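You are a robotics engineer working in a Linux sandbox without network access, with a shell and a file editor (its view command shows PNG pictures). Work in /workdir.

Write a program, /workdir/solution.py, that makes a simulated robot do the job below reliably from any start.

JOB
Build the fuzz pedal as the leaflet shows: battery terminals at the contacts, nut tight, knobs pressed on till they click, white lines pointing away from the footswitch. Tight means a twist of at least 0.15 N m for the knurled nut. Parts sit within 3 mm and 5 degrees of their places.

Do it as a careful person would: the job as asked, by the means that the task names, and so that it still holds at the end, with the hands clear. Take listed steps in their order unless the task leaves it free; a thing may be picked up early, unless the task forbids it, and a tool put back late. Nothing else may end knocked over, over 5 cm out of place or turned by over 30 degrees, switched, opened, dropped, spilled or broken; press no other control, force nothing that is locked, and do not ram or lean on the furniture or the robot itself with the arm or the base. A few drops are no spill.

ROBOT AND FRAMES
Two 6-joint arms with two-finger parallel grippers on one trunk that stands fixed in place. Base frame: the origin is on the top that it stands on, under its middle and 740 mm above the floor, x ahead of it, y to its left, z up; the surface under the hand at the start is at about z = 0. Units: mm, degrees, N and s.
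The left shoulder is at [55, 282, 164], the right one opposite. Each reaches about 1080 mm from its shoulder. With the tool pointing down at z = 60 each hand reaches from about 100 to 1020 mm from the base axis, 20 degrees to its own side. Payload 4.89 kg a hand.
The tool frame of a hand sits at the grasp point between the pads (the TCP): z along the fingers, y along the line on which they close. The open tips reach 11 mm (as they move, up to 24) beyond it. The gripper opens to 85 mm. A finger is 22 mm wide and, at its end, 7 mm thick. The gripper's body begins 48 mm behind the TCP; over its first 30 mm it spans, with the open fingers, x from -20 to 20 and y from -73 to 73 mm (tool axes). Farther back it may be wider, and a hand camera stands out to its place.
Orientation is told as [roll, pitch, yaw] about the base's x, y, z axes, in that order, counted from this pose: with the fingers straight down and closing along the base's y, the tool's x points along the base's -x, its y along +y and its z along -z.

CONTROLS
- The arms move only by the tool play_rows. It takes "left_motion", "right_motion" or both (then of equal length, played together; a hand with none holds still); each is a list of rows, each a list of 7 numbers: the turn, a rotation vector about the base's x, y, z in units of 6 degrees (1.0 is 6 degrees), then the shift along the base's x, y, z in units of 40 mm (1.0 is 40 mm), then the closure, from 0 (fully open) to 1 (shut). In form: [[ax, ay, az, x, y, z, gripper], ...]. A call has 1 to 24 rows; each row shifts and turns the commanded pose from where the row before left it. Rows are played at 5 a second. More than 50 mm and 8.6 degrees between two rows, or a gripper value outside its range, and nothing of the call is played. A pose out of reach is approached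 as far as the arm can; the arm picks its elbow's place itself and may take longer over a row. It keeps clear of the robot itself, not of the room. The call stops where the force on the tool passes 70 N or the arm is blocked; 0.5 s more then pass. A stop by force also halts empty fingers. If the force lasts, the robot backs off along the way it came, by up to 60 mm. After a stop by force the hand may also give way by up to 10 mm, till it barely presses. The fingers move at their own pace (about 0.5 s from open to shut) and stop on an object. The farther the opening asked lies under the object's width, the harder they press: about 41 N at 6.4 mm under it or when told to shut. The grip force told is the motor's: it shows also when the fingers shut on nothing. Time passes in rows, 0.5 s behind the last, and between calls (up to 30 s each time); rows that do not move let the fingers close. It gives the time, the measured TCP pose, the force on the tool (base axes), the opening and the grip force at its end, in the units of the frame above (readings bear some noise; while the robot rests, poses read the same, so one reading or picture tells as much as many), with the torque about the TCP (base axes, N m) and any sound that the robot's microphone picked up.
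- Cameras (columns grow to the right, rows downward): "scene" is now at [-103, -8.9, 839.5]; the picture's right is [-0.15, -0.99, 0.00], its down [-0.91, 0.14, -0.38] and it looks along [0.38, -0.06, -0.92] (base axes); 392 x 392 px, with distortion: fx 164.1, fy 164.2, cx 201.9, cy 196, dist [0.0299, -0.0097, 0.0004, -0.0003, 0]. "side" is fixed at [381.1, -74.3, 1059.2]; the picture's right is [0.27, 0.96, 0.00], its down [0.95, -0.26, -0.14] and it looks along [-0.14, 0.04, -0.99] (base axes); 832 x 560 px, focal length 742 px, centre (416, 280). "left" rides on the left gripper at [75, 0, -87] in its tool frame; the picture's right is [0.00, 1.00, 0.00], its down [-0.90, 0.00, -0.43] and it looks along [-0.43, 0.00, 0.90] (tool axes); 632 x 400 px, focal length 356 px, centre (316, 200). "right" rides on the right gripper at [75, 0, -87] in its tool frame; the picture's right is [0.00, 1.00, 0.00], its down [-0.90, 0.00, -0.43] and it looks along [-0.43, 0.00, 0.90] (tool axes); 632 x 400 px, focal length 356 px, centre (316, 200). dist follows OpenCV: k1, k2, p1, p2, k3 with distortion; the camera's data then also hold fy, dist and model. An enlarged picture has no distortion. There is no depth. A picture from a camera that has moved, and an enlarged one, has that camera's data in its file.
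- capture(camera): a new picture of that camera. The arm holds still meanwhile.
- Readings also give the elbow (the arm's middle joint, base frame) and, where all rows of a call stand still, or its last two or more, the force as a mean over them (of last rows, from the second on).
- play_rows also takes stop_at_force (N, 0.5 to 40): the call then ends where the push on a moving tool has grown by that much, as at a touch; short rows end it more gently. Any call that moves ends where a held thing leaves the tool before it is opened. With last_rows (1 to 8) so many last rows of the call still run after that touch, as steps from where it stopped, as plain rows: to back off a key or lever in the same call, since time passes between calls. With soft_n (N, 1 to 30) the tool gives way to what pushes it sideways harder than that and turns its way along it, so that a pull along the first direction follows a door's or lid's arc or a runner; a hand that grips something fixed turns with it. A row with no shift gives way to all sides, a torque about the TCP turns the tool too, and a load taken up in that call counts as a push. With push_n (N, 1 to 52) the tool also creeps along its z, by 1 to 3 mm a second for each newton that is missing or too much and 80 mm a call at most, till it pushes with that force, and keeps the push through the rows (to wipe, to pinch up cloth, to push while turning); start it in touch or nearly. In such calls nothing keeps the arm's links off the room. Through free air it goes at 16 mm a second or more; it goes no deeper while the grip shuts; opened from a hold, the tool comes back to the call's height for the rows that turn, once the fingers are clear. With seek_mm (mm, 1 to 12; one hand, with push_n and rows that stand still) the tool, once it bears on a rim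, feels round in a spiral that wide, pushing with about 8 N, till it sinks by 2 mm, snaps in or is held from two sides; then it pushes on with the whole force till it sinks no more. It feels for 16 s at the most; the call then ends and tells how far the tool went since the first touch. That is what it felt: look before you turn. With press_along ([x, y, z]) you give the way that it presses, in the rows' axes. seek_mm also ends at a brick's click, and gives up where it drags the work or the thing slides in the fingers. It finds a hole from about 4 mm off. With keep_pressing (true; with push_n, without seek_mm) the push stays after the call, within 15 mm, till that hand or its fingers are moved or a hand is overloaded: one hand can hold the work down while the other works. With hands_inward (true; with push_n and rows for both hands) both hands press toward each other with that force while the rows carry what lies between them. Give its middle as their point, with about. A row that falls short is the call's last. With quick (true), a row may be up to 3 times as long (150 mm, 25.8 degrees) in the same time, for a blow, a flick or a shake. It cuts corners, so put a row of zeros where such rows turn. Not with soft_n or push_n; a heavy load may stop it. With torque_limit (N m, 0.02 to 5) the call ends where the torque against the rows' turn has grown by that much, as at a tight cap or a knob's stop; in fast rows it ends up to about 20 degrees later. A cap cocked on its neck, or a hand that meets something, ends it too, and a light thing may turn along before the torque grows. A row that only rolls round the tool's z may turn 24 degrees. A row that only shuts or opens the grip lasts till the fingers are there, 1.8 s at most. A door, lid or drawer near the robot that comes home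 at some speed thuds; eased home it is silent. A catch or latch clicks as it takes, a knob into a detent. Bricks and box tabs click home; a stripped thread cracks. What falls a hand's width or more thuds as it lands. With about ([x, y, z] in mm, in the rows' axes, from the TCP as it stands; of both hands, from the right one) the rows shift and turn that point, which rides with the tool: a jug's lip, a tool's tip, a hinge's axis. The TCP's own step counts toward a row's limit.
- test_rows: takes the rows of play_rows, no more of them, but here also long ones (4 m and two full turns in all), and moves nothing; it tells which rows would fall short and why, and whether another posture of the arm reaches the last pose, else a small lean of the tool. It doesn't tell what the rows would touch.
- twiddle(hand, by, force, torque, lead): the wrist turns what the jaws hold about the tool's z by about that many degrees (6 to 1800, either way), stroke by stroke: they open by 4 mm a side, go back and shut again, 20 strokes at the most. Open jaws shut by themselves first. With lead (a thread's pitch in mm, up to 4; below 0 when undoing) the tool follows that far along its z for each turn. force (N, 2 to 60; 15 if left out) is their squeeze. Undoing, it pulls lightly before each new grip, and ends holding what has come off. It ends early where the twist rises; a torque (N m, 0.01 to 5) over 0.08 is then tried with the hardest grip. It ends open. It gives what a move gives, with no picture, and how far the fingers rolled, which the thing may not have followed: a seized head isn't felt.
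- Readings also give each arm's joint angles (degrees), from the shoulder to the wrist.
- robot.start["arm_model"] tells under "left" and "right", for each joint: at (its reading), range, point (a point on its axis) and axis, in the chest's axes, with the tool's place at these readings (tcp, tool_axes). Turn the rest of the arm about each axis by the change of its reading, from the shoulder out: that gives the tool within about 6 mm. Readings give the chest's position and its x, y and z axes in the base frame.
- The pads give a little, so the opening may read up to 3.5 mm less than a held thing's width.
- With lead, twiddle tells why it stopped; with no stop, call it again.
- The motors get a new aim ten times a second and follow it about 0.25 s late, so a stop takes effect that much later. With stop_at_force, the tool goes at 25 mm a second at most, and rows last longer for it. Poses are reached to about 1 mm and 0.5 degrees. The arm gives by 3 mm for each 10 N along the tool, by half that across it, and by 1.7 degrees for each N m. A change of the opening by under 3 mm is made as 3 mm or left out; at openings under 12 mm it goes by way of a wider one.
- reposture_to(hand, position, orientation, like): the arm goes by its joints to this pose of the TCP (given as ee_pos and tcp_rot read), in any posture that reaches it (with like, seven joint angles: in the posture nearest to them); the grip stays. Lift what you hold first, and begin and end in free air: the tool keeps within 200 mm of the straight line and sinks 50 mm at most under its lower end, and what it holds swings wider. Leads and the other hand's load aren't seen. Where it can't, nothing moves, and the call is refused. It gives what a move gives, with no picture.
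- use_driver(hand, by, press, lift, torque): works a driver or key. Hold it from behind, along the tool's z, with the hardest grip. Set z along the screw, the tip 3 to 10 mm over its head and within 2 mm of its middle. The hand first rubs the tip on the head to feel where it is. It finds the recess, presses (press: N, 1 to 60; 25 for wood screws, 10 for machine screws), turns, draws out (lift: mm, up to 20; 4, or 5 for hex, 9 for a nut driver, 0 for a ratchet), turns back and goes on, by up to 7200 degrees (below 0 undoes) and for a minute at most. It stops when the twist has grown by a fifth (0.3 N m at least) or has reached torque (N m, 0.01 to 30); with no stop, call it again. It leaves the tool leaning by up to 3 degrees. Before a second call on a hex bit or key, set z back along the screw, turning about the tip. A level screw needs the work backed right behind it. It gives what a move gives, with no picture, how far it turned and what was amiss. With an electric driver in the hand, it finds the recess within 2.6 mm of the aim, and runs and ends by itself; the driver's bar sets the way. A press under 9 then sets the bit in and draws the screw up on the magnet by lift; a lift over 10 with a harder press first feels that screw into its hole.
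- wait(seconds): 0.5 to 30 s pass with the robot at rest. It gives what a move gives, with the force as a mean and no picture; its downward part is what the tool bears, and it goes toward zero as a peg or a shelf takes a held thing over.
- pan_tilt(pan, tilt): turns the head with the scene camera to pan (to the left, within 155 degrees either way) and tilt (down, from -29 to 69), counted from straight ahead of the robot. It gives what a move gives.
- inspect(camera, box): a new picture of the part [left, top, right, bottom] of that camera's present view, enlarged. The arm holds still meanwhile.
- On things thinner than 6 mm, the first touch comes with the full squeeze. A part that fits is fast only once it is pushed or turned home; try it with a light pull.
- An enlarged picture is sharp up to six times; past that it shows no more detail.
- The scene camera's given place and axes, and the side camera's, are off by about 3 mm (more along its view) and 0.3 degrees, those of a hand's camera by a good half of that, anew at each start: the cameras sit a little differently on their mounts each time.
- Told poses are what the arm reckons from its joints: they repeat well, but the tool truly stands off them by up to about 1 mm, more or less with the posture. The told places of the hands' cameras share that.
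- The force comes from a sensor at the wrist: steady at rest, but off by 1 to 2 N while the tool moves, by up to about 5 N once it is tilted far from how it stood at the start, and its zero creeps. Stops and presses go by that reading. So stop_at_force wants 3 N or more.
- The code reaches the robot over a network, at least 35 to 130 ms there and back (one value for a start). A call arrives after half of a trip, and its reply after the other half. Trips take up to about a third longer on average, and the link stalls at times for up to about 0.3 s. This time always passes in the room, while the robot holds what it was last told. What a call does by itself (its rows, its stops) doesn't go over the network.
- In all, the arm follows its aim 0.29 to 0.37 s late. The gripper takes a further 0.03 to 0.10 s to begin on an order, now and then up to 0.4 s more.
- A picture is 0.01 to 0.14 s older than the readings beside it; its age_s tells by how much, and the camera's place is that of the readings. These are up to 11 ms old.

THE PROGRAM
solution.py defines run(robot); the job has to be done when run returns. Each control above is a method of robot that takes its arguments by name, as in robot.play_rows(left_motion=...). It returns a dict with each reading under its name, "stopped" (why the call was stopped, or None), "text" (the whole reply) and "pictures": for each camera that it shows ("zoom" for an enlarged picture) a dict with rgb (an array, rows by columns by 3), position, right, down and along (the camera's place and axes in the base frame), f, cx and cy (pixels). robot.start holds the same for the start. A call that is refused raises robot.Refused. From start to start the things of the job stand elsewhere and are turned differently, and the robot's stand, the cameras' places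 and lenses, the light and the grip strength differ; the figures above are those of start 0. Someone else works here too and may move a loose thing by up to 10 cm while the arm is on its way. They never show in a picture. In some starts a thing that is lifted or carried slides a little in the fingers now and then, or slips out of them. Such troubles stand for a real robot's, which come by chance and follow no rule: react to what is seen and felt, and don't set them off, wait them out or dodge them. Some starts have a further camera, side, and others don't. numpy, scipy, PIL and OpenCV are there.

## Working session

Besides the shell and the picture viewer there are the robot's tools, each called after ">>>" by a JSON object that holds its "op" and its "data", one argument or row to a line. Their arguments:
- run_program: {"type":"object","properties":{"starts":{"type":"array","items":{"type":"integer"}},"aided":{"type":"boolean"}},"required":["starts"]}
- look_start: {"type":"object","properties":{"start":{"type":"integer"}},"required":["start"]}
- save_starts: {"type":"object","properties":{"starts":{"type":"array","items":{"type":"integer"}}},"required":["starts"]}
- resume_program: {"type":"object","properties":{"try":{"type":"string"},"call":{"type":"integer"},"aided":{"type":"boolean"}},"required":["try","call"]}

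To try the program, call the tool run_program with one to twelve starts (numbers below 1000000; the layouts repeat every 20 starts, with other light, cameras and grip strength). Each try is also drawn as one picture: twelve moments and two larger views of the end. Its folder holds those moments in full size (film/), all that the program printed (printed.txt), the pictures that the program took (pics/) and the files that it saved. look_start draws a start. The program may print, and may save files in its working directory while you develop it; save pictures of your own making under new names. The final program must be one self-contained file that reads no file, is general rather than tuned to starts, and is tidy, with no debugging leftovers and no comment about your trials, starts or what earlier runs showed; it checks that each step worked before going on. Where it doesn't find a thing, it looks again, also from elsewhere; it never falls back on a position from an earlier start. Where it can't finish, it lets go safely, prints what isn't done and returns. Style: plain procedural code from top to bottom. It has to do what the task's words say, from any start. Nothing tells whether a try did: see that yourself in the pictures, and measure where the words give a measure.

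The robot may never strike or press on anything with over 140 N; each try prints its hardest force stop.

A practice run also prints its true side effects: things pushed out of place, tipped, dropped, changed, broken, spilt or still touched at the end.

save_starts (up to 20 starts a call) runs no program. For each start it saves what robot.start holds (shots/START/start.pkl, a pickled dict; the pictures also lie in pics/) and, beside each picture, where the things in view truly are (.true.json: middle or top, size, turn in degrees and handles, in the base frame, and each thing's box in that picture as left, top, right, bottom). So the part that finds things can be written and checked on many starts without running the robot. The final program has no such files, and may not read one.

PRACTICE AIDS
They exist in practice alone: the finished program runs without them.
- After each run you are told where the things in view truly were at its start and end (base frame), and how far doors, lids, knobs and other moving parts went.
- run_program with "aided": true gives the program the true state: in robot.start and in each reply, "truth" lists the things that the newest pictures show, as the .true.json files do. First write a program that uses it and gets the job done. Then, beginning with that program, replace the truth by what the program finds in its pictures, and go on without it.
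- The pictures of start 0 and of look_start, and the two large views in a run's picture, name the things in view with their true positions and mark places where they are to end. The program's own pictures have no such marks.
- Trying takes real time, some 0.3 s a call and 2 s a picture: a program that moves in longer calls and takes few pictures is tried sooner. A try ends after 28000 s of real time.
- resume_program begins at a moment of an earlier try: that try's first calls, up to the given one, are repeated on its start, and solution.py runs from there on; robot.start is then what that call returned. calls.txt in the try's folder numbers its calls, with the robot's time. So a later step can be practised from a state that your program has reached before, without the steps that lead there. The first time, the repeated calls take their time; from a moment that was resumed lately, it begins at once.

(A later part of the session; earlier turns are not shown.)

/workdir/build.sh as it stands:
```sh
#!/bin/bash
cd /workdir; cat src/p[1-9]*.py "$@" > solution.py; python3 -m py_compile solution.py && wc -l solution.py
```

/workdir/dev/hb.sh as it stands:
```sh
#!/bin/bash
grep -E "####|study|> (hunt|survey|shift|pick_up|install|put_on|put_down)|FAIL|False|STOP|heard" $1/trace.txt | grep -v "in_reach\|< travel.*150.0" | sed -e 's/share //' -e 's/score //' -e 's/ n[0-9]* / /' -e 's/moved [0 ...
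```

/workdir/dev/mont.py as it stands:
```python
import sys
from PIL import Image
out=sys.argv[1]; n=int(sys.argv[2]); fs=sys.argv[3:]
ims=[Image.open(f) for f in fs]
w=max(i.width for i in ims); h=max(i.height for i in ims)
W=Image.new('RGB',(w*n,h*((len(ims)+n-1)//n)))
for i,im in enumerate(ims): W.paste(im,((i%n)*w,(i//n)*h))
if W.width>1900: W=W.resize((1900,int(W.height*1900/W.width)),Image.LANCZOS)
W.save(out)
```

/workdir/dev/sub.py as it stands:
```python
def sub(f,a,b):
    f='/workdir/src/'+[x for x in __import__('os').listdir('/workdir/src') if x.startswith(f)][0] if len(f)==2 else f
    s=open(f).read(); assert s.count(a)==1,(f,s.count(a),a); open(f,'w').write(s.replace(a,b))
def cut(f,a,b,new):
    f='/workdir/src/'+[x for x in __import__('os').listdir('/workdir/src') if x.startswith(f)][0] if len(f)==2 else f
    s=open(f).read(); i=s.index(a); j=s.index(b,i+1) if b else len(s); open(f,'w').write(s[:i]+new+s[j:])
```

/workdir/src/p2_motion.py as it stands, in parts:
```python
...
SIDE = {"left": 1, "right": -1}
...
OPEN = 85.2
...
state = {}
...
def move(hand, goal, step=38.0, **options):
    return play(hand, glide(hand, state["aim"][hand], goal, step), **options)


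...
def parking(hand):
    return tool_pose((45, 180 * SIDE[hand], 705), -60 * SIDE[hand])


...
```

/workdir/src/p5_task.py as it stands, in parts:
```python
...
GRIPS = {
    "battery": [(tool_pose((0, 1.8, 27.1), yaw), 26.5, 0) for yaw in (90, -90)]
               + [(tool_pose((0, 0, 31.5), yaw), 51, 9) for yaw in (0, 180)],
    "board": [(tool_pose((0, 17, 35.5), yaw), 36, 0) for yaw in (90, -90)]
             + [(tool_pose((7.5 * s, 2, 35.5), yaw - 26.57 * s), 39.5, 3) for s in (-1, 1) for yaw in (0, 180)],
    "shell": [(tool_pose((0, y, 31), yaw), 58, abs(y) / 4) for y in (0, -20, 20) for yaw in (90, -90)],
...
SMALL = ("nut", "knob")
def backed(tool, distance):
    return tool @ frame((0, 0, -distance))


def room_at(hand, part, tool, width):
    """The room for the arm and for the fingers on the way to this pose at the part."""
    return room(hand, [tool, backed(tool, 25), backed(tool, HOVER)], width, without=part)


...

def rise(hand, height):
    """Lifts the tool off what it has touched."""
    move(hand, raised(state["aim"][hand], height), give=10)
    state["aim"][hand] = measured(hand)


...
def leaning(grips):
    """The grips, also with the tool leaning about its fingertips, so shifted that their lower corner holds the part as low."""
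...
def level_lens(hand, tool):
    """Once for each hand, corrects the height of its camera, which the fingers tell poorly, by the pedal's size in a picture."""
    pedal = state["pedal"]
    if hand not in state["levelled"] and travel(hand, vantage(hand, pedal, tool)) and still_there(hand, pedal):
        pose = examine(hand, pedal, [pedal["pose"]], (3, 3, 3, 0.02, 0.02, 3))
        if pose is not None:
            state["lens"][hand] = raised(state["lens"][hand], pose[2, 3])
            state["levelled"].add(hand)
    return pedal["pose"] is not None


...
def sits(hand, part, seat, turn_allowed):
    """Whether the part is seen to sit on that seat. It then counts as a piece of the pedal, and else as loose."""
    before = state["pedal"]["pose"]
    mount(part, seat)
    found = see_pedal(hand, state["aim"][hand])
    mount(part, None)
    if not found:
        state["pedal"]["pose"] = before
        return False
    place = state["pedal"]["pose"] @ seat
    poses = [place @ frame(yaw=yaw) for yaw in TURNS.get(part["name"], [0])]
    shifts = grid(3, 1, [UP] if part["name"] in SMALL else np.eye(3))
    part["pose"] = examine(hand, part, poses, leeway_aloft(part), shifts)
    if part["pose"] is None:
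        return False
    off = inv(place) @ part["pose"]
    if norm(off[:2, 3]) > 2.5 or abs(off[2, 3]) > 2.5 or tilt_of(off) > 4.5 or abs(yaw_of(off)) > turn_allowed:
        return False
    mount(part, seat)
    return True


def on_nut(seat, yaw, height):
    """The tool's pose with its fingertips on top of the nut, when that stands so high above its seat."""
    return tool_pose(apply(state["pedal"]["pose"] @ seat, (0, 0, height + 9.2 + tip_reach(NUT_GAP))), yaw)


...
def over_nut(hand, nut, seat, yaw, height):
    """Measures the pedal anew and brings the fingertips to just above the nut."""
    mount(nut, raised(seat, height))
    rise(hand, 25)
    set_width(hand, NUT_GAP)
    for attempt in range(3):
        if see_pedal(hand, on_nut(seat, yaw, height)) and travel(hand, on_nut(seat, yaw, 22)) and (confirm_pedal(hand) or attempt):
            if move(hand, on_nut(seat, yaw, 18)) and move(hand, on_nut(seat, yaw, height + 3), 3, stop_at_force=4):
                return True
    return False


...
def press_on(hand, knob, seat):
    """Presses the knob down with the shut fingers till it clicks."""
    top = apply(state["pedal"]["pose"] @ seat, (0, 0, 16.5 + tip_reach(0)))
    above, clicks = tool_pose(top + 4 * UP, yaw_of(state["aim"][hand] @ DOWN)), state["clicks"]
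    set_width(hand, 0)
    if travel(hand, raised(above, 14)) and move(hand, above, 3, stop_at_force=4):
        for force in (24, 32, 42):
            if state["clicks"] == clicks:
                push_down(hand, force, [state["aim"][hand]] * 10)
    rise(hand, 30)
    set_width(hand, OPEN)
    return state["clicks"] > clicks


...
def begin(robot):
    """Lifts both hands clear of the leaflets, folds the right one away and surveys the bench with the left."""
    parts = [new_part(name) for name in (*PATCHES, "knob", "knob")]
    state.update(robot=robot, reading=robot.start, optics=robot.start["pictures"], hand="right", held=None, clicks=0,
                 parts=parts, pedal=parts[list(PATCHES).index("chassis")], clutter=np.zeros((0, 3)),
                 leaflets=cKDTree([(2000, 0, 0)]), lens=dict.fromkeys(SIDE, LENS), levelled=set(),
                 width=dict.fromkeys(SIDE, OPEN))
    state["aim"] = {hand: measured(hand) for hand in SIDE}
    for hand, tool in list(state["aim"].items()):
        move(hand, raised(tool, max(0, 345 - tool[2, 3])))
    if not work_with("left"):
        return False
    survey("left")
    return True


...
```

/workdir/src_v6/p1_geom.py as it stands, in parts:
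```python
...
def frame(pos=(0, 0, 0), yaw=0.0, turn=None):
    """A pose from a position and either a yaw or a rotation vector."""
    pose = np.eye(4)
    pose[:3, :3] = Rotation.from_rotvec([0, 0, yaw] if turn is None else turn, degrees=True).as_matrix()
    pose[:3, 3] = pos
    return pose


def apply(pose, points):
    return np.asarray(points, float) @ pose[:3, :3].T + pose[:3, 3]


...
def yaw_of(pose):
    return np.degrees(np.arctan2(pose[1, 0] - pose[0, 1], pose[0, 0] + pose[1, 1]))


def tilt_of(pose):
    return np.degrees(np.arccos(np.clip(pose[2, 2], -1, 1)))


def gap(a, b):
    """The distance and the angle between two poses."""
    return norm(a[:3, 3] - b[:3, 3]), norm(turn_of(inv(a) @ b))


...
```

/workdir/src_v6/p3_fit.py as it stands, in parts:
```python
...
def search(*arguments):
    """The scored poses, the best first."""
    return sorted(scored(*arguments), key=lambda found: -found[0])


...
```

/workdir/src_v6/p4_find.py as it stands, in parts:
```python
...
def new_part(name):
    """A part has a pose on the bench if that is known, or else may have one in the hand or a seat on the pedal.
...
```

```bash
cd /workdir && cat > /tmp/c3.py <<'E'
exec(open('dev/plan.py').read().split("if __name__")[0])
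name=sys.argv[1]
p=new_part(name); state.update(parts=[p],pedal=None,hand='left',held=None,clutter=np.array([[2000,0,0.]]),leaflets=cKDTree([(2000,0,0)]),aim={h:parking(h) for h in SIDE},width=dict.fromkeys(SIDE,OPEN))
grips=GRIPS[name][::3 if name in SMALL else 1]
shallow = [(backed(grip, 0.3 * np.ptp(p["skin"][:, 2])), width, worse + 6) for grip, width, worse in grips]
G=leaning(grips+shallow)
def can(pose):
    for hand,(g,w,_) in product(SIDE,G):
        if min(room_at(hand,p,pose@g,w+6))>=0: return True
    return False
out=name+'\n'
for x in range(135,-61,-15):
    row=''
    for y in range(0,151,15):
        n=t=0
        for yaw in ([0] if name in SMALL else (0,45,90,135)):
            pose=frame((x,y,0),yaw)
            if norm(apply(pose,p['skin'])[:,:2],axis=1).min()<52 or np.hypot(x,y)<52: continue
            t+=1; n+=not can(pose)
        row+=' #' if t==0 else ' .' if n==0 else ' %d'%n
    out+='%4d%s\n'%(x,row)
print(out)
E
for n in battery board shell knob; do python3 /tmp/c3.py $n > /tmp/m_$n.txt & done; wait; paste /tmp/m_battery.txt /tmp/m_board.txt /tmp/m_shell.txt /tmp/m_knob.txt
```

```text
battery	board	shell	knob
 135 . . . . . . . . . . .	 135 . . . . . . . . . . .	 135 . . . . . . . . . . .	 135 . . . . . . . . . . .
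 120 . . . . . . . . . . .	 120 . . . . . . . . . . .	 120 1 . . . . . . . . . .	 120 . . . . . . . . . . .
 105 . . . . . . . . . . .	 105 . . . . . . . . . . .	 105 1 . . . . . . . . . .	 105 . . . . . . . . . . .
  90 . . . . . . . . . . .	  90 . . . . . . . . . . .	  90 1 1 . 1 1 . . . . . .	  90 . . . . . . . . . . .
  75 . 1 . . . . . . . . .	  75 # # # . . . . . . . .	  75 # # # 1 1 . . . . . .	  75 . . . . . . . . . . .
  60 # # # . 1 . . . . . .	  60 # # # # . . . . . . .	  60 # # # # 1 . . . . . .	  60 # 1 1 . . . . . . . .
  45 # # # # . . . . . . .	  45 # # # # # . . . . . .	  45 # # # # # 1 . . . . .	  45 # # # 1 . . . . . . .
  30 # # # # # . . . . . .	  30 # # # # # # . . . . .	  30 # # # # # # 1 . . . .	  30 # # # # 1 . . . . . .
  15 # # # # # 1 . . . . .	  15 # # # # # # . . . . .	  15 # # # # # # 1 . . . .	  15 # # # # 1 . . . . . .
   0 # # # # # . . . . . .	   0 # # # # # # . . . . .	   0 # # # # # # 1 1 . . .	   0 # # # # # . . . . . .
 -15 # # # # # 1 . . . . .	 -15 # # # # # # . . . . .	 -15 # # # # # # 1 1 . . .	 -15 # # # # 1 . . . . . .
 -30 # # # # # . . . . . .	 -30 # # # # # # . . . . .	 -30 # # # # # # 1 1 . . .	 -30 # # # # 1 . . . . . .
 -45 # # # # 1 . . . . . .	 -45 # # # # # . . . . . .	 -45 # # # # # 1 1 1 . . .	 -45 # # # 1 . . . . . . .
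 -60 # # # 1 2 . . . . . .	 -60 # # # # . . . . . . .	 -60 # # # # 1 . 1 1 . . .	 -60 # 1 1 1 . . . . . . .
			
```

```bash
cd /workdir && cat > dev/sitstat.py <<'E'
import re,sys,glob,numpy as np
from collections import defaultdict
D=defaultdict(list)
for f in sys.argv[1:]:
    L=open(f+'/trace.txt').read().split('\n')
    for i,l in enumerate(L):
        m=re.search(r'> sits \w+ (\w+) \((\S+) (\S+) (\S+)\|',l)
        if m:
            ped=None
            for k in L[i+1:i+6]:
                e=re.search(r'exam (\w+) share (\S+) score (\S+) \((\S+) (\S+) (\S+)\|(\S+) t(\S+)\)',k)
                if e and e[1]=='chassis': ped=e
                elif e and ped:
                    a=np.radians(float(ped[7])); x,y=float(m[2]),float(m[3])
                    dx=float(e[4])-float(ped[4])-(x*np.cos(a)-y*np.sin(a)); dy=float(e[5])-float(ped[5])-(x*np.sin(a)+y*np.cos(a))
                    D[m[1],m[4]].append((float(e[6])-float(m[4]),np.hypot(dx,dy),(float(e[7])-float(ped[7])+180)%360-180,float(e[8]),float(e[2])+float(e[3]),f[-11:])); break
for k,v in D.items():
    a=np.array([r[:5] for r in v]); print(k,len(v))
    for j,n in enumerate(('dz','dxy','dyaw','tilt','merit')):
        if n=='dyaw' and k[0]=='nut': continue
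        s=np.sort(a[:,j]); print('   ',n,np.round(s[:3],1),'..',np.round(np.median(s),1),'..',np.round(s[-4:],1))
E
python3 dev/sitstat.py runs/041_* runs/035_* runs/038_* 2>&1
```

```text
('battery', '5.6') 27
    dz [-0.6 -0.1 -0.1] .. 0.7 .. [1.1 1.3 1.5 2.3]
    dxy [0.1 0.2 0.2] .. 0.5 .. [0.9 1.  1.  1.5]
    dyaw [-0.3 -0.2 -0.2] .. 0.0 .. [0.2 0.4 0.4 0.9]
    tilt [0.3 0.4 0.4] .. 1.0 .. [2.  2.7 3.3 3.5]
    merit [1.4 1.6 1.8] .. 1.9 .. [1.9 1.9 1.9 1.9]
('board', '24.6') 27
    dz [0.  0.1 0.3] .. 0.8 .. [1.3 1.4 1.5 1.6]
    dxy [0.1 0.1 0.1] .. 0.3 .. [0.5 0.7 0.7 0.8]
    dyaw [-0.3 -0.3 -0.2] .. -0.1 .. [0.1 0.3 0.3 0.3]
    tilt [0.  0.1 0.2] .. 0.4 .. [0.6 0.6 0.6 0.7]
    merit [1.5 1.5 1.5] .. 1.6 .. [1.7 1.7 1.7 1.7]
('shell', '5.6') 24
    dz [-0.3  0.   0.1] .. 0.5 .. [0.8 0.8 0.8 1.4]
    dxy [0.1 0.1 0.1] .. 0.3 .. [0.4 0.5 0.5 0.9]
    dyaw [-0.3 -0.2 -0.2] .. 0.0 .. [0.1 0.1 0.1 0.2]
    tilt [0.1 0.1 0.1] .. 0.3 .. [0.4 0.5 0.6 1. ]
    merit [1.6 1.7 1.7] .. 1.9 .. [1.9 1.9 1.9 1.9]
('nut', '43.9') 33
    dz [-6.  -5.8 -5.8] .. 0.0 .. [1.  1.2 1.8 4.2]
    dxy [0. 0. 0.] .. 0.1 .. [0.2 0.2 0.2 0.2]
    tilt [0. 0. 0.] .. 0.0 .. [0. 0. 0. 0.]
    merit [1.1 1.4 1.5] .. 1.7 .. [1.9 1.9 1.9 1.9]
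('nut', '38.6') 24
    dz [-1.4 -0.7 -0.7] .. -0.3 .. [0.5 0.5 0.7 0.7]
    dxy [0. 0. 0.] .. 0.1 .. [0.1 0.1 0.1 0.1]
    tilt [0. 0. 0.] .. 0.0 .. [0.  0.  0.1 0.1]
    merit [1.4 1.4 1.4] .. 1.6 .. [1.8 1.9 1.9 1.9]
('knob', '42.1') 72
    dz [-2.5 -1.4 -1.1] .. 0.5 .. [2.2 2.2 2.4 2.6]
    dxy [0. 0. 0.] .. 0.1 .. [0.2 0.2 0.2 0.3]
    dyaw [-101.3   -3.5   -1.6] .. 0.0 .. [0.9 1.2 1.4 5.4]
    tilt [0. 0. 0.] .. 0.0 .. [0.1 0.1 0.1 0.1]
    merit [0.6 0.7 1.1] .. 1.9 .. [1.9 1.9 1.9 1.9]
('knob', '41.3') 68
    dz [-1.2 -0.9 -0.9] .. 0.1 .. [1.2 1.3 1.5 1.5]
    dxy [0. 0. 0.] .. 0.1 .. [0.2 0.2 0.3 0.3]
    dyaw [-1.4 -1.3 -1.3] .. 0.1 .. [0.7 0.8 1.3 1.5]
    tilt [0. 0. 0.] .. 0.0 .. [0.1 0.1 0.1 0.1]
    merit [1.4 1.6 1.6] .. 1.9 .. [1.9 1.9 1.9 1.9]
```

```bash
cd /workdir && grep -l "exam nut.* 48\.[01]|" runs/0{41,35,38}_*/trace.txt; f=$(grep -l "exam nut.* 48\.[01]|" runs/0{41,35,38}_*/trace.txt | head -1); n=$(grep -n "exam nut.* 48\.[01]|" $f | head -1 | cut -d: -f1); sed -n "$((n-9)),$((n+22))p" $f | cut -c1-170
```

```text
runs/035_start62/trace.txt
144   exam nut share 0.82 score 0.92 (358.3 54.9 0.0|-0.0 t0.0) n117  moved 0.6 0.0  v049 
145  > put_on left (0.0 -38.0 38.6|0.0 t0.0) t=151
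148   exam chassis share 0.82 score 0.78 (449.9 113.8 0.0|-160.5 t0.0) n374  moved 0.2 0.2  v050 
149   exam nut share 0.96 score 0.40 (446.4 88.7 108.4|-160.5 t0.3) n117 held moved 0.0 0.1  v051 
152   exam nut share 0.95 score 0.63 (436.7 150.7 68.3|-160.4 t0.3) n118 held moved 0.1 0.1  v052 
153   exam chassis share 0.69 score 0.87 (450.1 113.5 0.0|-160.3 t0.0) n91  moved 0.3 0.2  v053 
155   . l 19 stop=4 (437.3 150.3 70.2|-100.0 t0.2) F [-0.8, 0.8, 0.5] Tz -0.01 w 23.5 40.6 STOP stopped in row 14 (left hand): the force on the tool changed 
158  > sits left nut (0.0 -38.0 43.9|0.0 t0.0) 180 t=166
161   exam chassis share 0.64 score 0.68 (450.2 113.9 0.0|-160.7 t0.0) n489  moved 0.5 0.4  v054 
162   exam nut share 0.79 score 0.68 (437.6 149.9 48.1|-160.7 t0.0) n140  moved 4.1 0.0  v055 
162  < sits = False
162  > level_lens left (437.7 149.8 64.2|79.3 t0.0) t=168
162  > pick_up left nut (0.0 0.0 25.6|-120.0 t0.0) 23.5 43.5 t=168
166   exam nut share 0.92 score 0.93 (436.5 148.0 48.1|-160.7 t0.0) n133  moved 2.2 0.0  v056 
168   . l 4 stop=6 (436.3 148.6 103.9|79.2 t0.2) F [0.1, 0.0, 0.1] Tz 0.02 w 44.0 0.1  
169   . l 11 stop=6 (436.4 148.6 74.4|79.2 t0.2) F [0.2, 0.1, 0.0] Tz 0.01 w 44.0 0.1  
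170   exam nut share 0.85 score 0.85 (436.0 147.2 48.1|-160.7 t0.0) n129  moved 0.9 0.0  v057 
172   exam nut share 0.91 score 0.67 (435.8 147.3 48.1|-160.8 t0.0) n106  moved 0.2 0.0  v058 
173  > put_on left (0.0 -38.0 38.6|0.0 t0.0) t=184
176   exam chassis share 0.54 score 0.85 (449.7 114.7 0.0|-159.4 t0.0) n382  moved 0.9 1.4  v059 
177   exam nut share 0.70 score 0.46 (453.9 137.0 101.2|-160.8 t0.1) n127 held moved 7.9 0.0  v060 
180   exam nut share 0.85 score 0.14 (435.7 150.4 76.4|-159.1 t0.0) n117 held moved 7.8 0.0  v061 
181   exam chassis share 0.71 score 0.83 (449.2 114.6 0.0|-159.3 t0.0) n307  moved 0.5 0.0  v062 
183   . l 19 stop=4 (436.4 150.6 86.2|80.9 t0.2) F [0.0, -0.9, -1.1] Tz 0.01 w 23.5 40.4 STOP stopped in row 5 (left hand): the force on the tool changed  
187   exam chassis share 0.52 score 0.87 (449.6 114.8 0.0|-159.3 t0.0) n383  moved 0.4 0.0  v063 
188   exam nut share 0.65 score 0.47 (452.6 138.4 101.3|-159.6 t0.0) n127 held moved 7.8 0.0  v064 
191   exam nut share 0.77 score 0.19 (436.5 150.0 76.2|-159.6 t0.0) n117 held moved 7.8 0.0  v065 
192   exam chassis share 0.72 score 0.85 (449.4 115.0 0.0|-159.2 t0.0) n306  moved 0.2 0.1  v066 
194   . l 19 stop=4 (436.3 151.3 79.1|80.4 t0.2) F [0.2, -0.1, 1.0] Tz 0.01 w 23.5 40.8 STOP stopped in row 9 (left hand): the force on the tool changed  
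195   . l 10 push=8 pres=[0, 0, -1] soft=1 (435.8 151.7 74.3|80.3 t0.1) F [-0.6, 0.9, 1.2] Tz -0.01 w 23.5 40.6  
199   . l 1 (436.2 151.2 109.6|80.4 t0.1) F [0.5, 0.7, -0.7] Tz 0.0 w 85.3 0.0  
199  > sits left nut (0.0 -38.0 43.9|0.0 t0.0) 180 t=205
```

```bash
cd /workdir && cat dev/replay.py; python3 dev/mont.py /tmp/m.png 2 runs/035_start62/v055.jpg runs/035_start62/v056.jpg; tail -3 runs/035_start62/printed.txt
```

```text
exec(open('dev/data.py').read())
import re
def rv(run,n):
    z=np.load('runs/%s/v%03d.npz'%(run,n)); view,extra=pickle.loads(z['meta'].tobytes()); view['tone']=z['tone'].astype(np.float32)/15.8; view['rgb']=np.clip(view['tone']**2-4,0,255)
    return view,extra
def exams(run,name=''):
    for l in open('runs/%s/trace.txt'%run):
        m=re.search(r'(exam|lie) (\w+) .*?\((\S+) (\S+) (\S+)\|(\S+) t(\S+)\).* v(\d+)( err \[(.*)\] (\S+) tt(\S+))?',l)
        if m and name in m[2]:
            p=np.array([float(m[i]) for i in (3,4,5,6,7)])
            t=None if not m[9] else np.r_[p[:3]-np.array(m[10].split(),float),p[3]-float(m[11]),float(m[12])]
            yield int(m[8]),m[1],p,t
Not done: knob.
None
calls 755 clock 871 cpu 51 real 855
```

View /tmp/m.png

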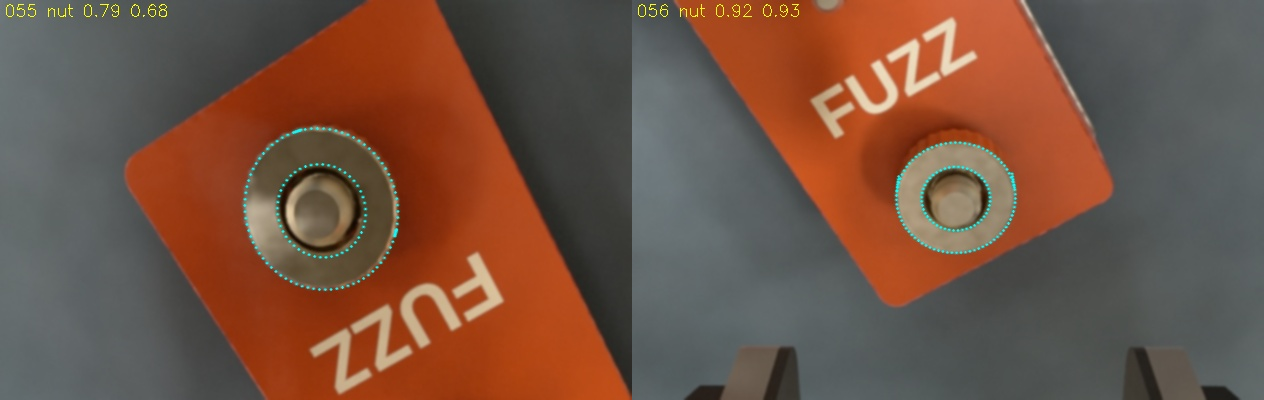

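```bash
cd /workdir && cat runs/0{35,38,41}_*/trace.txt | grep heard | sed -e 's/^[0-9]* *\. [lr] [0-9]* *//' -e 's/(.*heard/ heard/' | cut -c1-80 | sort | uniq -c | sort -rn | head -20; awk '$1>=128 && $1<=150' runs/041_start76/trace.txt | cut -c1-150
```

```text
     68 push=24 pres=[0, 0, -1]  heard: snap
      7  heard: thud
128  > put_on right (0.0 0.0 5.6|0.0 t0.0) t=147
131   exam chassis share 0.80 score 0.49 (132.4 -28.7 0.0|-24.6 t0.0) n644  moved 0.4 0.1  v043 err [0.4 0.3 0. ] 0.4 tt0
132   exam shell share 0.91 score 0.93 (216.7 -39.9 101.4|-24.7 t0.6) n274 held moved 0.3 0.6  v044 err [ 0.6  0.2 -0.1] 0.3 tt0
135   exam shell share 0.94 score 0.93 (132.2 -29.1 68.0|-24.8 t0.3) n275 held moved 0.3 0.3  v045 err [ 0.3 -0.1  0.5] 0.2 tt0
136   exam chassis share 0.00 score 0.00 (132.4 -28.7 0.0|-24.6 t0.0) n0  moved 0.0 0.0 FAIL v046 err [0.4 0.3 0. ] 0.4 tt0
139   exam chassis share 0.81 score 0.47 (132.8 -28.6 -0.0|-24.6 t0.0) n638  moved 0.5 0.0  v047 err [ 0.8  0.4 -0. ] 0.4 tt0
140   exam shell share 0.92 score 0.93 (216.5 -39.8 102.0|-24.8 t0.5) n274 held moved 0.3 0.5  v048 err [1.4 0.2 0.5] 0.2 tt0
143   exam shell share 0.95 score 0.93 (133.1 -28.6 67.7|-24.8 t0.3) n275 held moved 0.3 0.3  v049 err [ 0.2  0.5 -0.8] 0.2 tt0
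144   exam chassis share 0.00 score 0.00 (132.8 -28.6 -0.0|-24.6 t0.0) n0  moved 0.0 0.0 FAIL v050 err [ 0.8  0.4 -0. ] 0.4 tt0
146   . r 24 stop=4 (143.3 -7.3 59.9|65.1 t12.8) F [-0.8, -0.2, -1.8] Tz 0.04 w 58.0 33.9  
147   . r 17 stop=4 (143.3 -6.6 38.9|65.1 t12.8) F [-0.6, -0.1, -0.4] Tz 0.02 w 58.0 34.0 STOP row 16 (right hand): the force on the tool changed by a
148   . r 6 push=10 pres=[0, 0, -1] (143.3 -6.6 38.9|65.1 t12.8) F [-1.4, -2.8, 9.1] Tz 0.03 w 58.0 33.4  
```

```bash
cd /workdir && cat > /tmp/e3.py <<'E'
exec(open('dev/sub.py').read())
sub('p5','''    """Whether the part is seen to sit on that seat. It then counts as a piece of the pedal, and else as loose."""
''','''    """Whether the part is seen to sit on that seat. It then counts as a piece of the pedal, and else as loose.

    The height of a small part is not judged here: the touch tells that better than a picture.
    """
''')
sub('p5','''    if norm(off[:2, 3]) > 2.5 or abs(off[2, 3]) > 2.5 or tilt_of(off) > 4.5 or abs(yaw_of(off)) > turn_allowed:
''','''    lifted = 0 if part["name"] in SMALL else np.abs(apply(off, part["skin"]) - part["skin"])[:, 2].max()
    if norm(off[:2, 3]) > 2.5 or lifted > 4.5 or abs(yaw_of(off)) > turn_allowed:
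''')
sub('p5','''def rise(hand, height):''','''def approach(hand, goal):
    """Goes gently to the goal, and tells whether the tool came near it before it touched anything."""
    move(hand, goal, 3, stop_at_force=4)
    return gap(state["aim"][hand], goal)[0] < 6


def rise(hand, height):''')
sub('p5','''            if move(hand, on_nut(seat, yaw, 18)) and move(hand, on_nut(seat, yaw, height + 3), 3, stop_at_force=4):
''','''            if move(hand, on_nut(seat, yaw, 18)) and approach(hand, on_nut(seat, yaw, height + 3)):
''')
sub('p5','''and move(hand, above, 3, stop_at_force=4):''','''and approach(hand, above):''')
sub('p5','''    if hand not in state["levelled"] and''','''    if hand not in state["height_known"] and''')
sub('p5','''state["levelled"].add(hand)''','''state["height_known"].add(hand)''')
sub('p5','''levelled=set(),''','''height_known=set(),''')
E
python3 /tmp/e3.py; ./build.sh dev/trace.py dev/drop.py
```

```text
1701 solution.py
```

>>> {"op": "run_program", "data": {
  "starts": [41,44,54,58,45,50,53,59],
  "aided": true
}}

```text
start 41: the program ran to its end; ended at 1945 s after 1437 calls; force stops 0; side effects: pedal knob on the floor; picture: runs/042_start41/film.png
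truly, at the start (base frame, mm): pedal chassis middle [217.0, -62.0, 29.0], turned -146.0 degrees; block battery middle [161.0, 146.0, 9.0], turned -68.0 degrees; circuit board middle [327.0, 163.0, 15.0], turned -133.0 degrees; pedal shell middle [415.0, -75.0, 16.0], turned -29.0 degrees; knurled nut middle [417.0, 37.0, 5.0], turned -118.0 degrees; pointer knob middle [196.0, -315.0, 8.0], turned -154.0 degrees; pointer knob middle [417.0, -223.0, 8.0], turned 58.0 degrees; pointer knob middle [234.0, -170.0, 8.0], turned 164.0 degrees; pedal leaflet middle [624.0, -132.0, 133.0], turned -89.0 degrees; pickup cover middle [378.0, 370.0, 10.0], turned -87.0 degrees; board rest middle [303.0, 45.0, 8.0], turned -90.0 degrees
truly, at the end (base frame, mm): 
Not done: knob, knob, knob.
nut past placed 20
calls 1437 clock 1945 cpu 429 real 1880

start 44: the program ran to its end; ended at 710 s after 439 calls; force stops 0; side effects: none; picture: runs/042_start44/film.png
truly, at the start (base frame, mm): pedal chassis middle [187.0, -138.0, 29.0], turned 135.0 degrees; block battery middle [289.0, 192.0, 9.0], turned 141.0 degrees; circuit board middle [376.0, -139.0, 15.0], turned 3.0 degrees; pedal shell middle [375.0, -9.0, 16.0], turned 151.0 degrees; knurled nut middle [366.0, 251.0, 5.0], turned -110.0 degrees; pointer knob middle [290.0, -207.0, 8.0], turned -133.0 degrees; pointer knob middle [403.0, -332.0, 8.0], turned -94.0 degrees; pointer knob middle [334.0, -218.0, 8.0], turned -35.0 degrees; pedal leaflet middle [635.0, -14.0, 133.0], turned -90.0 degrees; board rest middle [303.0, 95.0, 8.0], turned -90.0 degrees
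truly, at the end (base frame, mm): pedal chassis middle [267.0, -163.0, 29.0], turned 128.0 degrees; block battery middle [196.0, -5.0, 9.0], turned 138.0 degrees; circuit board middle [376.0, -139.0, 15.0], turned 3.0 degrees; pedal shell middle [375.0, -9.0, 16.0], turned 151.0 degrees; knurled nut middle [366.0, 251.0, 5.0], turned -110.0 degrees; pointer knob middle [290.0, -207.0, 8.0], turned -133.0 degrees; pointer knob middle [403.0, -332.0, 8.0], turned -94.0 degrees; pointer knob middle [334.0, -218.0, 8.0], turned -35.0 degrees; board rest middle [303.0, 95.0, 8.0], turned -90.0 degrees; pedal leaflet middle [635.0, -14.0, 133.0], turned -90.0 degrees
Not done: battery, board, shell, nut, knob, knob, knob.
None
calls 439 clock 710 cpu 291 real 978

start 54: the program ran to its end; ended at 1555 s after 1122 calls; force stops 0; side effects: none; picture: runs/042_start54/film.png
truly, at the start (base frame, mm): pedal chassis middle [348.0, -74.0, 29.0], turned 178.0 degrees; block battery middle [294.0, 185.0, 9.0], turned 136.0 degrees; circuit board middle [252.0, -17.0, 22.0], turned 29.0 degrees; pedal shell middle [429.0, -289.0, 16.0], turned 91.0 degrees; knurled nut middle [318.0, 85.0, 5.0], turned -150.0 degrees; pointer knob middle [105.0, -54.0, 8.0], turned -28.0 degrees; pointer knob middle [260.0, -101.0, 8.0], turned 37.0 degrees; pointer knob middle [385.0, -192.0, 8.0], turned -87.0 degrees; pedal leaflet middle [533.0, 34.0, 133.0], turned -94.0 degrees; pickup cover middle [328.0, 420.0, 10.0], turned -87.0 degrees; steel pole middle [243.0, 360.0, 17.0], turned -90.0 degrees; steel pole middle [243.0, 390.0, 17.0], turned -90.0 degrees; steel pole middle [243.0, 420.0, 17.0], turned -90.0 degrees; steel pole middle [203.0, 360.0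, 17.0], turned -90.0 degrees; board rest middle [210.0, 41.0, 8.0], turned -100.0 degrees; steel pole middle [203.0, 390.0, 17.0], turned -90.0 degrees
truly, at the end (base frame, mm): pedal chassis middle [350.0, -75.0, 29.0], turned 176.0 degrees; block battery middle [349.0, -95.0, 15.0], turned 176.0 degrees; circuit board middle [349.0, -96.0, 40.0], turned 176.0 degrees; pedal shell middle [351.0, -74.0, 22.0], turned 176.0 degrees; knurled nut middle [353.0, -37.0, 43.0], turned -13.0 degrees; pointer knob middle [362.0, -114.0, 50.0], turned 176.0 degrees; pointer knob middle [332.0, -112.0, 50.0], turned 176.0 degrees; pointer knob middle [349.0, -83.0, 50.0], turned 177.0 degrees; pedal leaflet middle [533.0, 34.0, 133.0], turned -94.0 degrees; board rest middle [210.0, 41.0, 8.0], turned -100.0 degrees
The pedal is built.
nut past placed 95
calls 1122 clock 1555 cpu 322 real 1633

start 58: the program ran to its end; ended at 821 s after 516 calls; force stops 0; side effects: none; picture: runs/042_start58/film.png
truly, at the start (base frame, mm): pedal chassis middle [333.0, 55.0, 29.0], turned 72.0 degrees; block battery middle [295.0, 225.0, 9.0], turned 148.0 degrees; circuit board middle [364.0, -97.0, 15.0], turned 175.0 degrees; pedal shell middle [136.0, 77.0, 16.0], turned -118.0 degrees; knurled nut middle [403.0, 260.0, 5.0], turned -45.0 degrees; pointer knob middle [269.0, -145.0, 8.0], turned 17.0 degrees; pointer knob middle [269.0, -50.0, 8.0], turned 62.0 degrees; pointer knob middle [414.0, -36.0, 8.0], turned 98.0 degrees; pedal leaflet middle [614.0, 111.0, 133.0], turned -87.0 degrees; board rest middle [303.0, 145.0, 8.0], turned -90.0 degrees; pickup cover middle [378.0, 470.0, 10.0], turned -87.0 degrees; steel pole middle [293.0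, 410.0, 17.0], turned -90.0 degrees; steel pole middle [293.0, 440.0, 17.0], turned -90.0 degrees; steel pole middle [253.0, 410.0, 17.0], turned -90.0 degrees; steel pole middle [293.0, 470.0, 17.0], turned -90.0 degrees; steel pole middle [253.0, 440.0, 17.0], turned -90.0 degrees
truly, at the end (base frame, mm): pedal chassis middle [333.0, 55.0, 29.0], turned 72.0 degrees; block battery middle [224.0, -92.0, 9.0], turned 179.0 degrees; circuit board middle [364.0, -97.0, 15.0], turned 175.0 degrees; pedal shell middle [136.0, 77.0, 16.0], turned -118.0 degrees; knurled nut middle [403.0, 260.0, 5.0], turned -45.0 degrees; pointer knob middle [269.0, -145.0, 8.0], turned 17.0 degrees; pointer knob middle [269.0, -50.0, 8.0], turned 62.0 degrees; pointer knob middle [414.0, -36.0, 8.0], turned 98.0 degrees; board rest middle [303.0, 145.0, 8.0], turned -90.0 degrees; pedal leaflet middle [614.0, 111.0, 133.0], turned -87.0 degrees
Not done: battery, board, shell, nut, knob, knob, knob.
None
calls 516 clock 821 cpu 292 real 1071

start 45: the program ran to its end; ended at 1543 s after 1234 calls; force stops 0; side effects: none; picture: runs/042_start45/film.png
truly, at the start (base frame, mm): pedal chassis middle [181.0, 0.0, 29.0], turned 84.0 degrees; block battery middle [159.0, 211.0, 9.0], turned -139.0 degrees; circuit board middle [217.0, 97.0, 26.0], turned -27.0 degrees; pedal shell middle [329.0, -107.0, 16.0], turned -125.0 degrees; knurled nut middle [328.0, 152.0, 5.0], turned 150.0 degrees; pointer knob middle [153.0, -112.0, 8.0], turned 52.0 degrees; pointer knob middle [207.0, -311.0, 8.0], turned 178.0 degrees; pointer knob middle [309.0, -324.0, 8.0], turned -180.0 degrees; pedal leaflet middle [608.0, -36.0, 133.0], turned -88.0 degrees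; board rest middle [231.0, 132.0, 8.0], turned -79.0 degrees; steel pole middle [293.0, 410.0, 17.0], turned -90.0 degrees; pickup cover middle [378.0, 470.0, 10.0], turned -87.0 degrees
truly, at the end (base frame, mm): pedal chassis middle [179.0, 1.0, 29.0], turned 84.0 degrees; block battery middle [159.0, 3.0, 15.0], turned 84.0 degrees; circuit board middle [159.0, 3.0, 40.0], turned 84.0 degrees; pedal shell middle [179.0, 1.0, 22.0], turned 84.0 degrees; knurled nut middle [217.0, -3.0, 43.0], turned 175.0 degrees; pointer knob middle [172.0, 2.0, 50.0], turned 84.0 degrees; pointer knob middle [140.0, -10.0, 50.0], turned 84.0 degrees; pointer knob middle [143.0, 20.0, 50.0], turned 84.0 degrees; pedal leaflet middle [608.0, -36.0, 133.0], turned -88.0 degrees; board rest middle [231.0, 134.0, 8.0], turned -81.0 degrees
The pedal is built.
nut past placed 4
calls 1234 clock 1543 cpu 266 real 1547

start 50: the program ran to its end; ended at 1521 s after 1097 calls; force stops 0; side effects: none; picture: runs/042_start50/film.png
truly, at the start (base frame, mm): pedal chassis middle [232.0, -97.0, 29.0], turned -32.0 degrees; block battery middle [342.0, 112.0, 9.0], turned 143.0 degrees; circuit board middle [293.0, 143.0, 15.0], turned -166.0 degrees; pedal shell middle [69.0, -206.0, 16.0], turned 55.0 degrees; knurled nut middle [463.0, 78.0, 5.0], turned -19.0 degrees; pointer knob middle [382.0, -356.0, 8.0], turned -40.0 degrees; pointer knob middle [331.0, -293.0, 8.0], turned 50.0 degrees; pointer knob middle [379.0, -129.0, 8.0], turned 54.0 degrees; pedal leaflet middle [583.0, -195.0, 133.0], turned -91.0 degrees; pickup cover middle [378.0, 370.0, 10.0], turned -87.0 degrees; steel pole middle [293.0, 310.0, 17.0], turned -90.0 degrees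; board rest middle [303.0, 45.0, 8.0], turned -90.0 degrees; steel pole middle [293.0, 340.0, 17.0], turned -90.0 degrees; steel pole middle [293.0, 370.0, 17.0], turned -90.0 degrees; steel pole middle [253.0, 310.0, 17.0], turned -90.0 degrees; pickup leaflet middle [626.0, 560.0, 133.0], turned -90.0 degrees
truly, at the end (base frame, mm): pedal chassis middle [234.0, -99.0, 29.0], turned -31.0 degrees; block battery middle [245.0, -81.0, 15.0], turned -31.0 degrees; circuit board middle [245.0, -81.0, 40.0], turned -31.0 degrees; pedal shell middle [234.0, -99.0, 22.0], turned -31.0 degrees; knurled nut middle [214.0, -131.0, 43.0], turned -154.0 degrees; pointer knob middle [241.0, -59.0, 50.0], turned -32.0 degrees; pointer knob middle [238.0, -92.0, 50.0], turned -32.0 degrees; pointer knob middle [229.0, -77.0, 47.0], turned 1.0 degrees; board rest middle [303.0, 45.0, 8.0], turned -90.0 degrees; pedal leaflet middle [583.0, -195.0, 133.0], turned -91.0 degrees
Not done: knob.
nut past placed 108
calls 1097 clock 1521 cpu 249 real 1483

start 53: the program ran to its end; ended at 1356 s after 990 calls; force stops 1, the hardest at 70 N; side effects: none; picture: runs/042_start53/film.png
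truly, at the start (base frame, mm): pedal chassis middle [228.0, 43.0, 29.0], turned 64.0 degrees; block battery middle [117.0, 175.0, 9.0], turned -124.0 degrees; circuit board middle [294.0, 326.0, 15.0], turned -178.0 degrees; pedal shell middle [119.0, -103.0, 16.0], turned -71.0 degrees; knurled nut middle [271.0, 220.0, 5.0], turned -8.0 degrees; pointer knob middle [226.0, -124.0, 8.0], turned 126.0 degrees; pointer knob middle [183.0, -177.0, 8.0], turned -87.0 degrees; pointer knob middle [130.0, -224.0, 8.0], turned 59.0 degrees; pedal leaflet middle [533.0, 27.0, 133.0], turned -91.0 degrees; pickup cover middle [278.0, 470.0, 10.0], turned -87.0 degrees; steel pole middle [193.0, 410.0, 17.0], turned -90.0 degrees; pickup leaflet middle [527.0, 660.0, 133.0], turned -90.0 degrees; steel pole middle [193.0, 440.0, 17.0], turned -90.0 degrees; steel pole middle [193.0, 470.0, 17.0], turned -90.0 degrees; steel pole middle [193.0, 500.0, 17.0], turned -90.0 degrees; steel pole middle [153.0, 410.0, 17.0], turned -90.0 degrees
truly, at the end (base frame, mm): pedal chassis middle [231.0, 42.0, 29.0], turned 63.0 degrees; block battery middle [213.0, 51.0, 15.0], turned 63.0 degrees; circuit board middle [213.0, 51.0, 40.0], turned 64.0 degrees; pedal shell middle [231.0, 41.0, 22.0], turned 64.0 degrees; knurled nut middle [265.0, 25.0, 43.0], turned 27.0 degrees; pointer knob middle [325.0, -92.0, 8.0], turned -81.0 degrees; pointer knob middle [224.0, 45.0, 50.0], turned 61.0 degrees; pointer knob middle [191.0, 45.0, 50.0], turned 64.0 degrees; pedal leaflet middle [533.0, 27.0, 133.0], turned -91.0 degrees; board rest middle [203.0, 149.0, 8.0], turned -86.0 degrees
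Not done: knob.
nut past placed 20
calls 990 clock 1356 cpu 224 real 1390

start 59: the program ran to its end; ended at 1806 s after 1445 calls; force stops 0; side effects: none; picture: runs/042_start59/film.png
truly, at the start (base frame, mm): pedal chassis middle [176.0, 137.0, 29.0], turned 72.0 degrees; block battery middle [216.0, -7.0, 9.0], turned 97.0 degrees; circuit board middle [264.0, -151.0, 15.0], turned -88.0 degrees; pedal shell middle [244.0, -403.0, 16.0], turned -160.0 degrees; knurled nut middle [339.0, 84.0, 5.0], turned 107.0 degrees; pointer knob middle [134.0, -172.0, 8.0], turned -24.0 degrees; pointer knob middle [329.0, -210.0, 8.0], turned -83.0 degrees; pointer knob middle [308.0, -58.0, 8.0], turned 94.0 degrees; pedal leaflet middle [508.0, -152.0, 133.0], turned -87.0 degrees; pickup leaflet middle [577.0, 560.0, 133.0], turned -90.0 degrees; pickup cover middle [328.0, 370.0, 10.0], turned -87.0 degrees
truly, at the end (base frame, mm): pedal chassis middle [176.0, 137.0, 29.0], turned 72.0 degrees; block battery middle [156.0, 144.0, 15.0], turned 71.0 degrees; circuit board middle [156.0, 144.0, 40.0], turned 72.0 degrees; pedal shell middle [210.0, -59.0, 16.0], turned 72.0 degrees; knurled nut middle [339.0, 84.0, 5.0], turned 107.0 degrees; pointer knob middle [134.0, -172.0, 8.0], turned -24.0 degrees; pointer knob middle [329.0, -210.0, 8.0], turned -83.0 degrees; pointer knob middle [299.0, -95.0, 8.0], turned 94.0 degrees; pedal leaflet middle [508.0, -152.0, 133.0], turned -87.0 degrees; board rest middle [254.0, 54.0, 8.0], turned -100.0 degrees
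Not done: shell, nut, knob, knob, knob.
None
calls 1445 clock 1806 cpu 403 real 1836
```

```bash
cd /workdir && dev/hb.sh runs/042_start44 | cut -c1-125 | head -50; echo; dev/hb.sh runs/042_start58 | cut -c1-125 | head -40
```

```text
10 > survey left t=11
38 > install battery (0.0 19.0 5.6|0.0 t0.0) t=25
42 > pick_up left battery (0.0 1.8 27.1|90.0 t0.0) 26.5 46.5 t=30
53 > put_on left (0.0 19.0 5.6|0.0 t0.0) t=43
55 . l 11 (167.8 -64.2 128.7|-133.4 t0.2) F [0.1, 0.7, -0.7] Tz 0.0 w 36.4 0.0 heard: thud
55 #### dropped battery row 8 of 12
56 < travel left (139.0 -127.3 135.0|-134.7 t0.1) = False
56 < see_pedal left (171.0 -153.2 32.5|-134.7 t0.1) = False
56 < put_on = False
58 > hunt left battery [6] t=49
96 study battery [186. -18. 18.] 0.49 (196.1 -3.9 3.0|137.5 t4.2) v028 v033 cpu 17 err [-0.1 -0. 2.8] -0.5 tt0
115 study battery [192. -60. 84.] 0.08 (188.5 -71.1 113.2|22.6 t117.1) v034 v039 cpu 23 err [ -4.4 -59.2 99.6] -115.4 tt0
133 study battery [384. 0. 36.] 0.11 (372.5 -8.4 30.4|166.2 t149.2) v040 v044 cpu 18 err [178.9 1.6 14.5] 28.2 tt0
153 study battery [ 160. -163. 22.] 0.07 (174.2 -153.7 59.0|125.5 t122.1) v045 v050 cpu 19 err [ -26.9 -143. 45.4] -12.5 tt0
172 study battery [ 181. -141. 22.] 0.08 (213.4 -156.1 19.8|118.2 t118.9) v051 v056 cpu 20 err [ 13.2 -144.5 6.7] -19.8 tt0
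191 study battery [ 203. -120. 22.] 0.13 (230.4 -142.5 21.2|107.2 t120.7) v057 v062 cpu 19 err [ 30.8 -130.8 7.8] -30.8 tt0
191 #### missing battery [([196.0, -5.0, 9.0], 138.0, 0)]
191 > survey left t=288
242 > hunt left battery [14] t=345
304 study battery [186. -18. 12.] 0.31 (196.5 -4.8 0.0|136.9 t0.0) v099 v104 cpu 15 err [-0.4 -0.7 -0.2] -1.1 tt0
323 study battery [192. -60. 78.] 0.08 (187.0 -69.4 111.5|-8.9 t138.1) v105 v110 cpu 23 err [ -5.4 -60.6 95.4] -146.9 tt0
329 study battery [ 0. -243. 72.] 0.16 (-10.3 -242.7 85.0|-131.5 t62.7) v111 v112 cpu 13 err [-213.3 -240.5 80.6] 90.5 tt0
348 study battery [ 483. -186. 84.] 0.10 (499.3 -164.4 108.3|162.1 t85.3) v113 v118 cpu 19 err [ 295.2 -155.9 100.3] 24.1 tt0
363 study battery [387. 0. 36.] 0.11 (391.7 22.8 27.0|93.0 t131.1) v119 v123 cpu 18 err [201.7 23.6 13. ] -45.0 tt0
379 study battery [486. 168. 78.] 0.07 (504.1 166.6 90.7|25.6 t91.2) v124 v128 cpu 20 err [302.7 164.6 82.2] -112.4 tt0
399 study battery [ 160. -163. 22.] 0.05 (196.6 -159.5 29.2|177.0 t131.8) v129 v134 cpu 18 err [ -4.5 -149.4 15.1] 39.0 tt0
418 study battery [ 181. -141. 22.] 0.08 (213.5 -155.7 20.7|120.6 t121.3) v135 v140 cpu 16 err [ 13.2 -144.4 7.2] -17.4 tt0
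436 study battery [ 203. -120. 22.] 0.10 (211.1 -147.6 30.4|175.8 t131.5) v141 v145 cpu 16 err [ 10.8 -136.8 16.3] 37.8 tt0
436 #### missing battery [([196.0, -5.0, 9.0], 138.0, 0)]
436 < install = False

10 > survey left t=11
38 > install battery (0.0 19.0 5.6|0.0 t0.0) t=25
42 > pick_up left battery (0.0 1.8 27.1|-90.0 t0.0) 26.5 46.5 t=28
53 > put_on left (0.0 19.0 5.6|0.0 t0.0) t=41
55 #### dropped battery row 9 of 12
56 < travel left (343.3 9.4 135.0|-18.3 t0.3) = False
56 < see_pedal left (312.2 61.5 32.7|-18.3 t0.3) = False
56 < put_on = False
58 > hunt left battery [6] t=48
96 study battery [237. 36. 18.] 0.64 (237.9 52.3 0.0|166.3 t0.0) v028 v033 cpu 16 err [-0.4 0.1 -0.2] -0.7 tt0
99 < travel left (45.0 180.0 705.0|-60.0 t0.0) = False
99 < park left = False
99 < work_with right = False
109 > pick_up right battery (0.0 1.8 27.1|-90.0 t0.0) 26.5 38.5 t=117
120 > put_on right (0.0 19.0 5.6|0.0 t0.0) t=130
122 #### dropped battery row 8 of 14
123 < travel right (368.9 85.6 135.0|-17.9 t0.3) = False
123 < see_pedal right (312.3 61.8 32.1|-17.9 t0.3) = False
123 < put_on = False
125 > hunt right battery [6] t=137
164 study battery [306. 18. 12.] 0.85 (307.9 36.9 23.2|162.7 t179.7) v045 v050 cpu 18 err [ 0.9 -0.3 -0.6] 163.7 tt180
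164 > shift_part battery 71.51444366104808 t=176
164 > pick_up right battery (6.5 1.3 -7.7|-0.0 t38.0) 50.990000000000016 70.99000000000001 t=176
175 > put_down right (210.0 -90.0 16.0|179.2 t80.0) t=210
178 . r 12 stop=4 (204.5 -90.9 23.7|179.0 t41.9) F [-0.3, -0.8, 0.6] Tz 0.05 w 51.1 43.6 STOP row 12 (right hand): the force 
180 > shift_part battery 71.51444366104808 t=219
180 > pick_up right battery (11.7 1.3 15.1|-0.0 t52.0) 50.98999999999999 70.98999999999998 t=219
191 > put_down right (218.6 -91.3 4.5|179.3 t20.0) t=233
194 . r 12 stop=4 (214.3 -92.3 23.8|179.1 t32.1) F [-0.5, -1.0, 0.3] Tz 0.05 w 50.7 43.1 STOP row 11 (right hand): the force 
196 > hunt right battery [6] t=242
236 study battery [123. 81. 30.] 0.07 (122.9 81.0 52.7|-118.2 t153.6) v063 v067 cpu 15 err [-105. 176.2 36.4] 62.8 tt0
249 study battery [222. -63. 84.] 0.13 (237.8 -63.3 85.3|73.0 t121.4) v068 v071 cpu 28 err [14.7 36.2 71.7] -106.0 tt0
257 study battery [54. 27. 84.] 0.27 (22.1 35.7 70.6|-123.3 t107.0) v072 v073 cpu 14 err [-200.8 136.3 59.6] 57.7 tt0
276 study battery [300. 66. 22.] 0.14 (298.8 62.5 16.3|-98.6 t61.6) v074 v079 cpu 18 err [ 74.9 162.1 11.7] 82.4 tt0
295 study battery [328. 57. 22.] 0.08 (326.3 63.7 21.9|-138.7 t166.1) v080 v085 cpu 19 err [ 99.7 157.7 4.7] 42.3 tt0
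311 study battery [357. 47. 22.] 0.15 (357.1 44.9 14.8|82.8 t37.5) v086 v090 cpu 18 err [136.6 139.9 13.3] -96.2 tt0
311 #### missing battery [([224.0, -92.0, 9.0], 179.0, 0)]
311 > survey right t=477
359 > hunt right battery [14] t=527
422 study battery [123. 84. 30.] 0.07 (116.9 86.0 37.1|42.9 t28.3) v125 v129 cpu 13 err [-105.1 175.7 36.4] -136.1 tt0
```

```bash
cd /workdir && r=runs/042_start44; python3 dev/mont.py /tmp/m.png 3 $r/v028.jpg $r/v030.jpg $r/v032.jpg $r/v099.jpg $r/v101.jpg $r/v103.jpg; awk '$1>=96 && $1<=109' runs/042_start58/trace.txt | cut -c1-200; sed -n '97,101p' runs/042_start58/calls.txt | cut -c1-200; grep -n "whole" runs/042_start58/trace.txt | awk '{print $1,$3}' | tr '\n' ' '
```

```text
96   study battery [237.  36.  18.] 0.64 (237.9 52.3 0.0|166.3 t0.0) v028 v033 cpu 16 err [-0.4  0.1 -0.2] -0.7 tt0
99  < travel left (45.0 180.0 705.0|-60.0 t0.0) = False
99  < park left = False
99  < work_with right = False
105  > level_lens right (312.4 61.7 32.7|-18.1 t0.0) t=113
108   exam chassis share 0.89 score 0.89 (332.8 55.2 -0.0|71.5 t0.0) n760  moved 0.7 0.4  v034 err [-0.2  0.2 -0. ] -0.5 tt0
109   exam chassis share 0.90 score 0.89 (333.4 54.8 -0.3|71.5 t0.0) n760  moved 0.7 0.0  v035 err [ 0.4 -0.2 -0.3] -0.5 tt0
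109  > pick_up right battery (0.0 1.8 27.1|-90.0 t0.0) 26.5 38.5 t=117
97 102.2 s play_rows
98 102.2 s test_rows
99 107.0 s play_rows
100 108.0 s play_rows
101 108.9 s play_rows
2:13 v001 10:23 v009 14:29 v013 15:32 v014 16:35 v015 17:38 v016 36:62 v022 37:65 v023 38:68 v024 39:71 v025 40:74 v026 41:77 v027 63:129 v039 64:132 v040 65:135 v041 66:138 v042 67:141 v043 68:144 v044 91:201 v057 92:204 v058 93:207 v059 94:210 v060 95:213 v061 96:216 v062 130:314 v091 135:321 v096 138:326 v099 139:329 v100 140:332 v101 141:335 v102 142:338 v103 143:341 v104 144:344 v105 145:347 v106 146:350 v107 147:353 v108 148:356 v109 149:359 v110 151:363 v111 152:366 v112 153:369 v113 154:372 v114 155:375 v115 156:378 v116 157:381 v117 158:384 v118 159:387 v119 160:390 v120 161:393 v121 162:396 v122 163:399 v123 164:402 v124 
```

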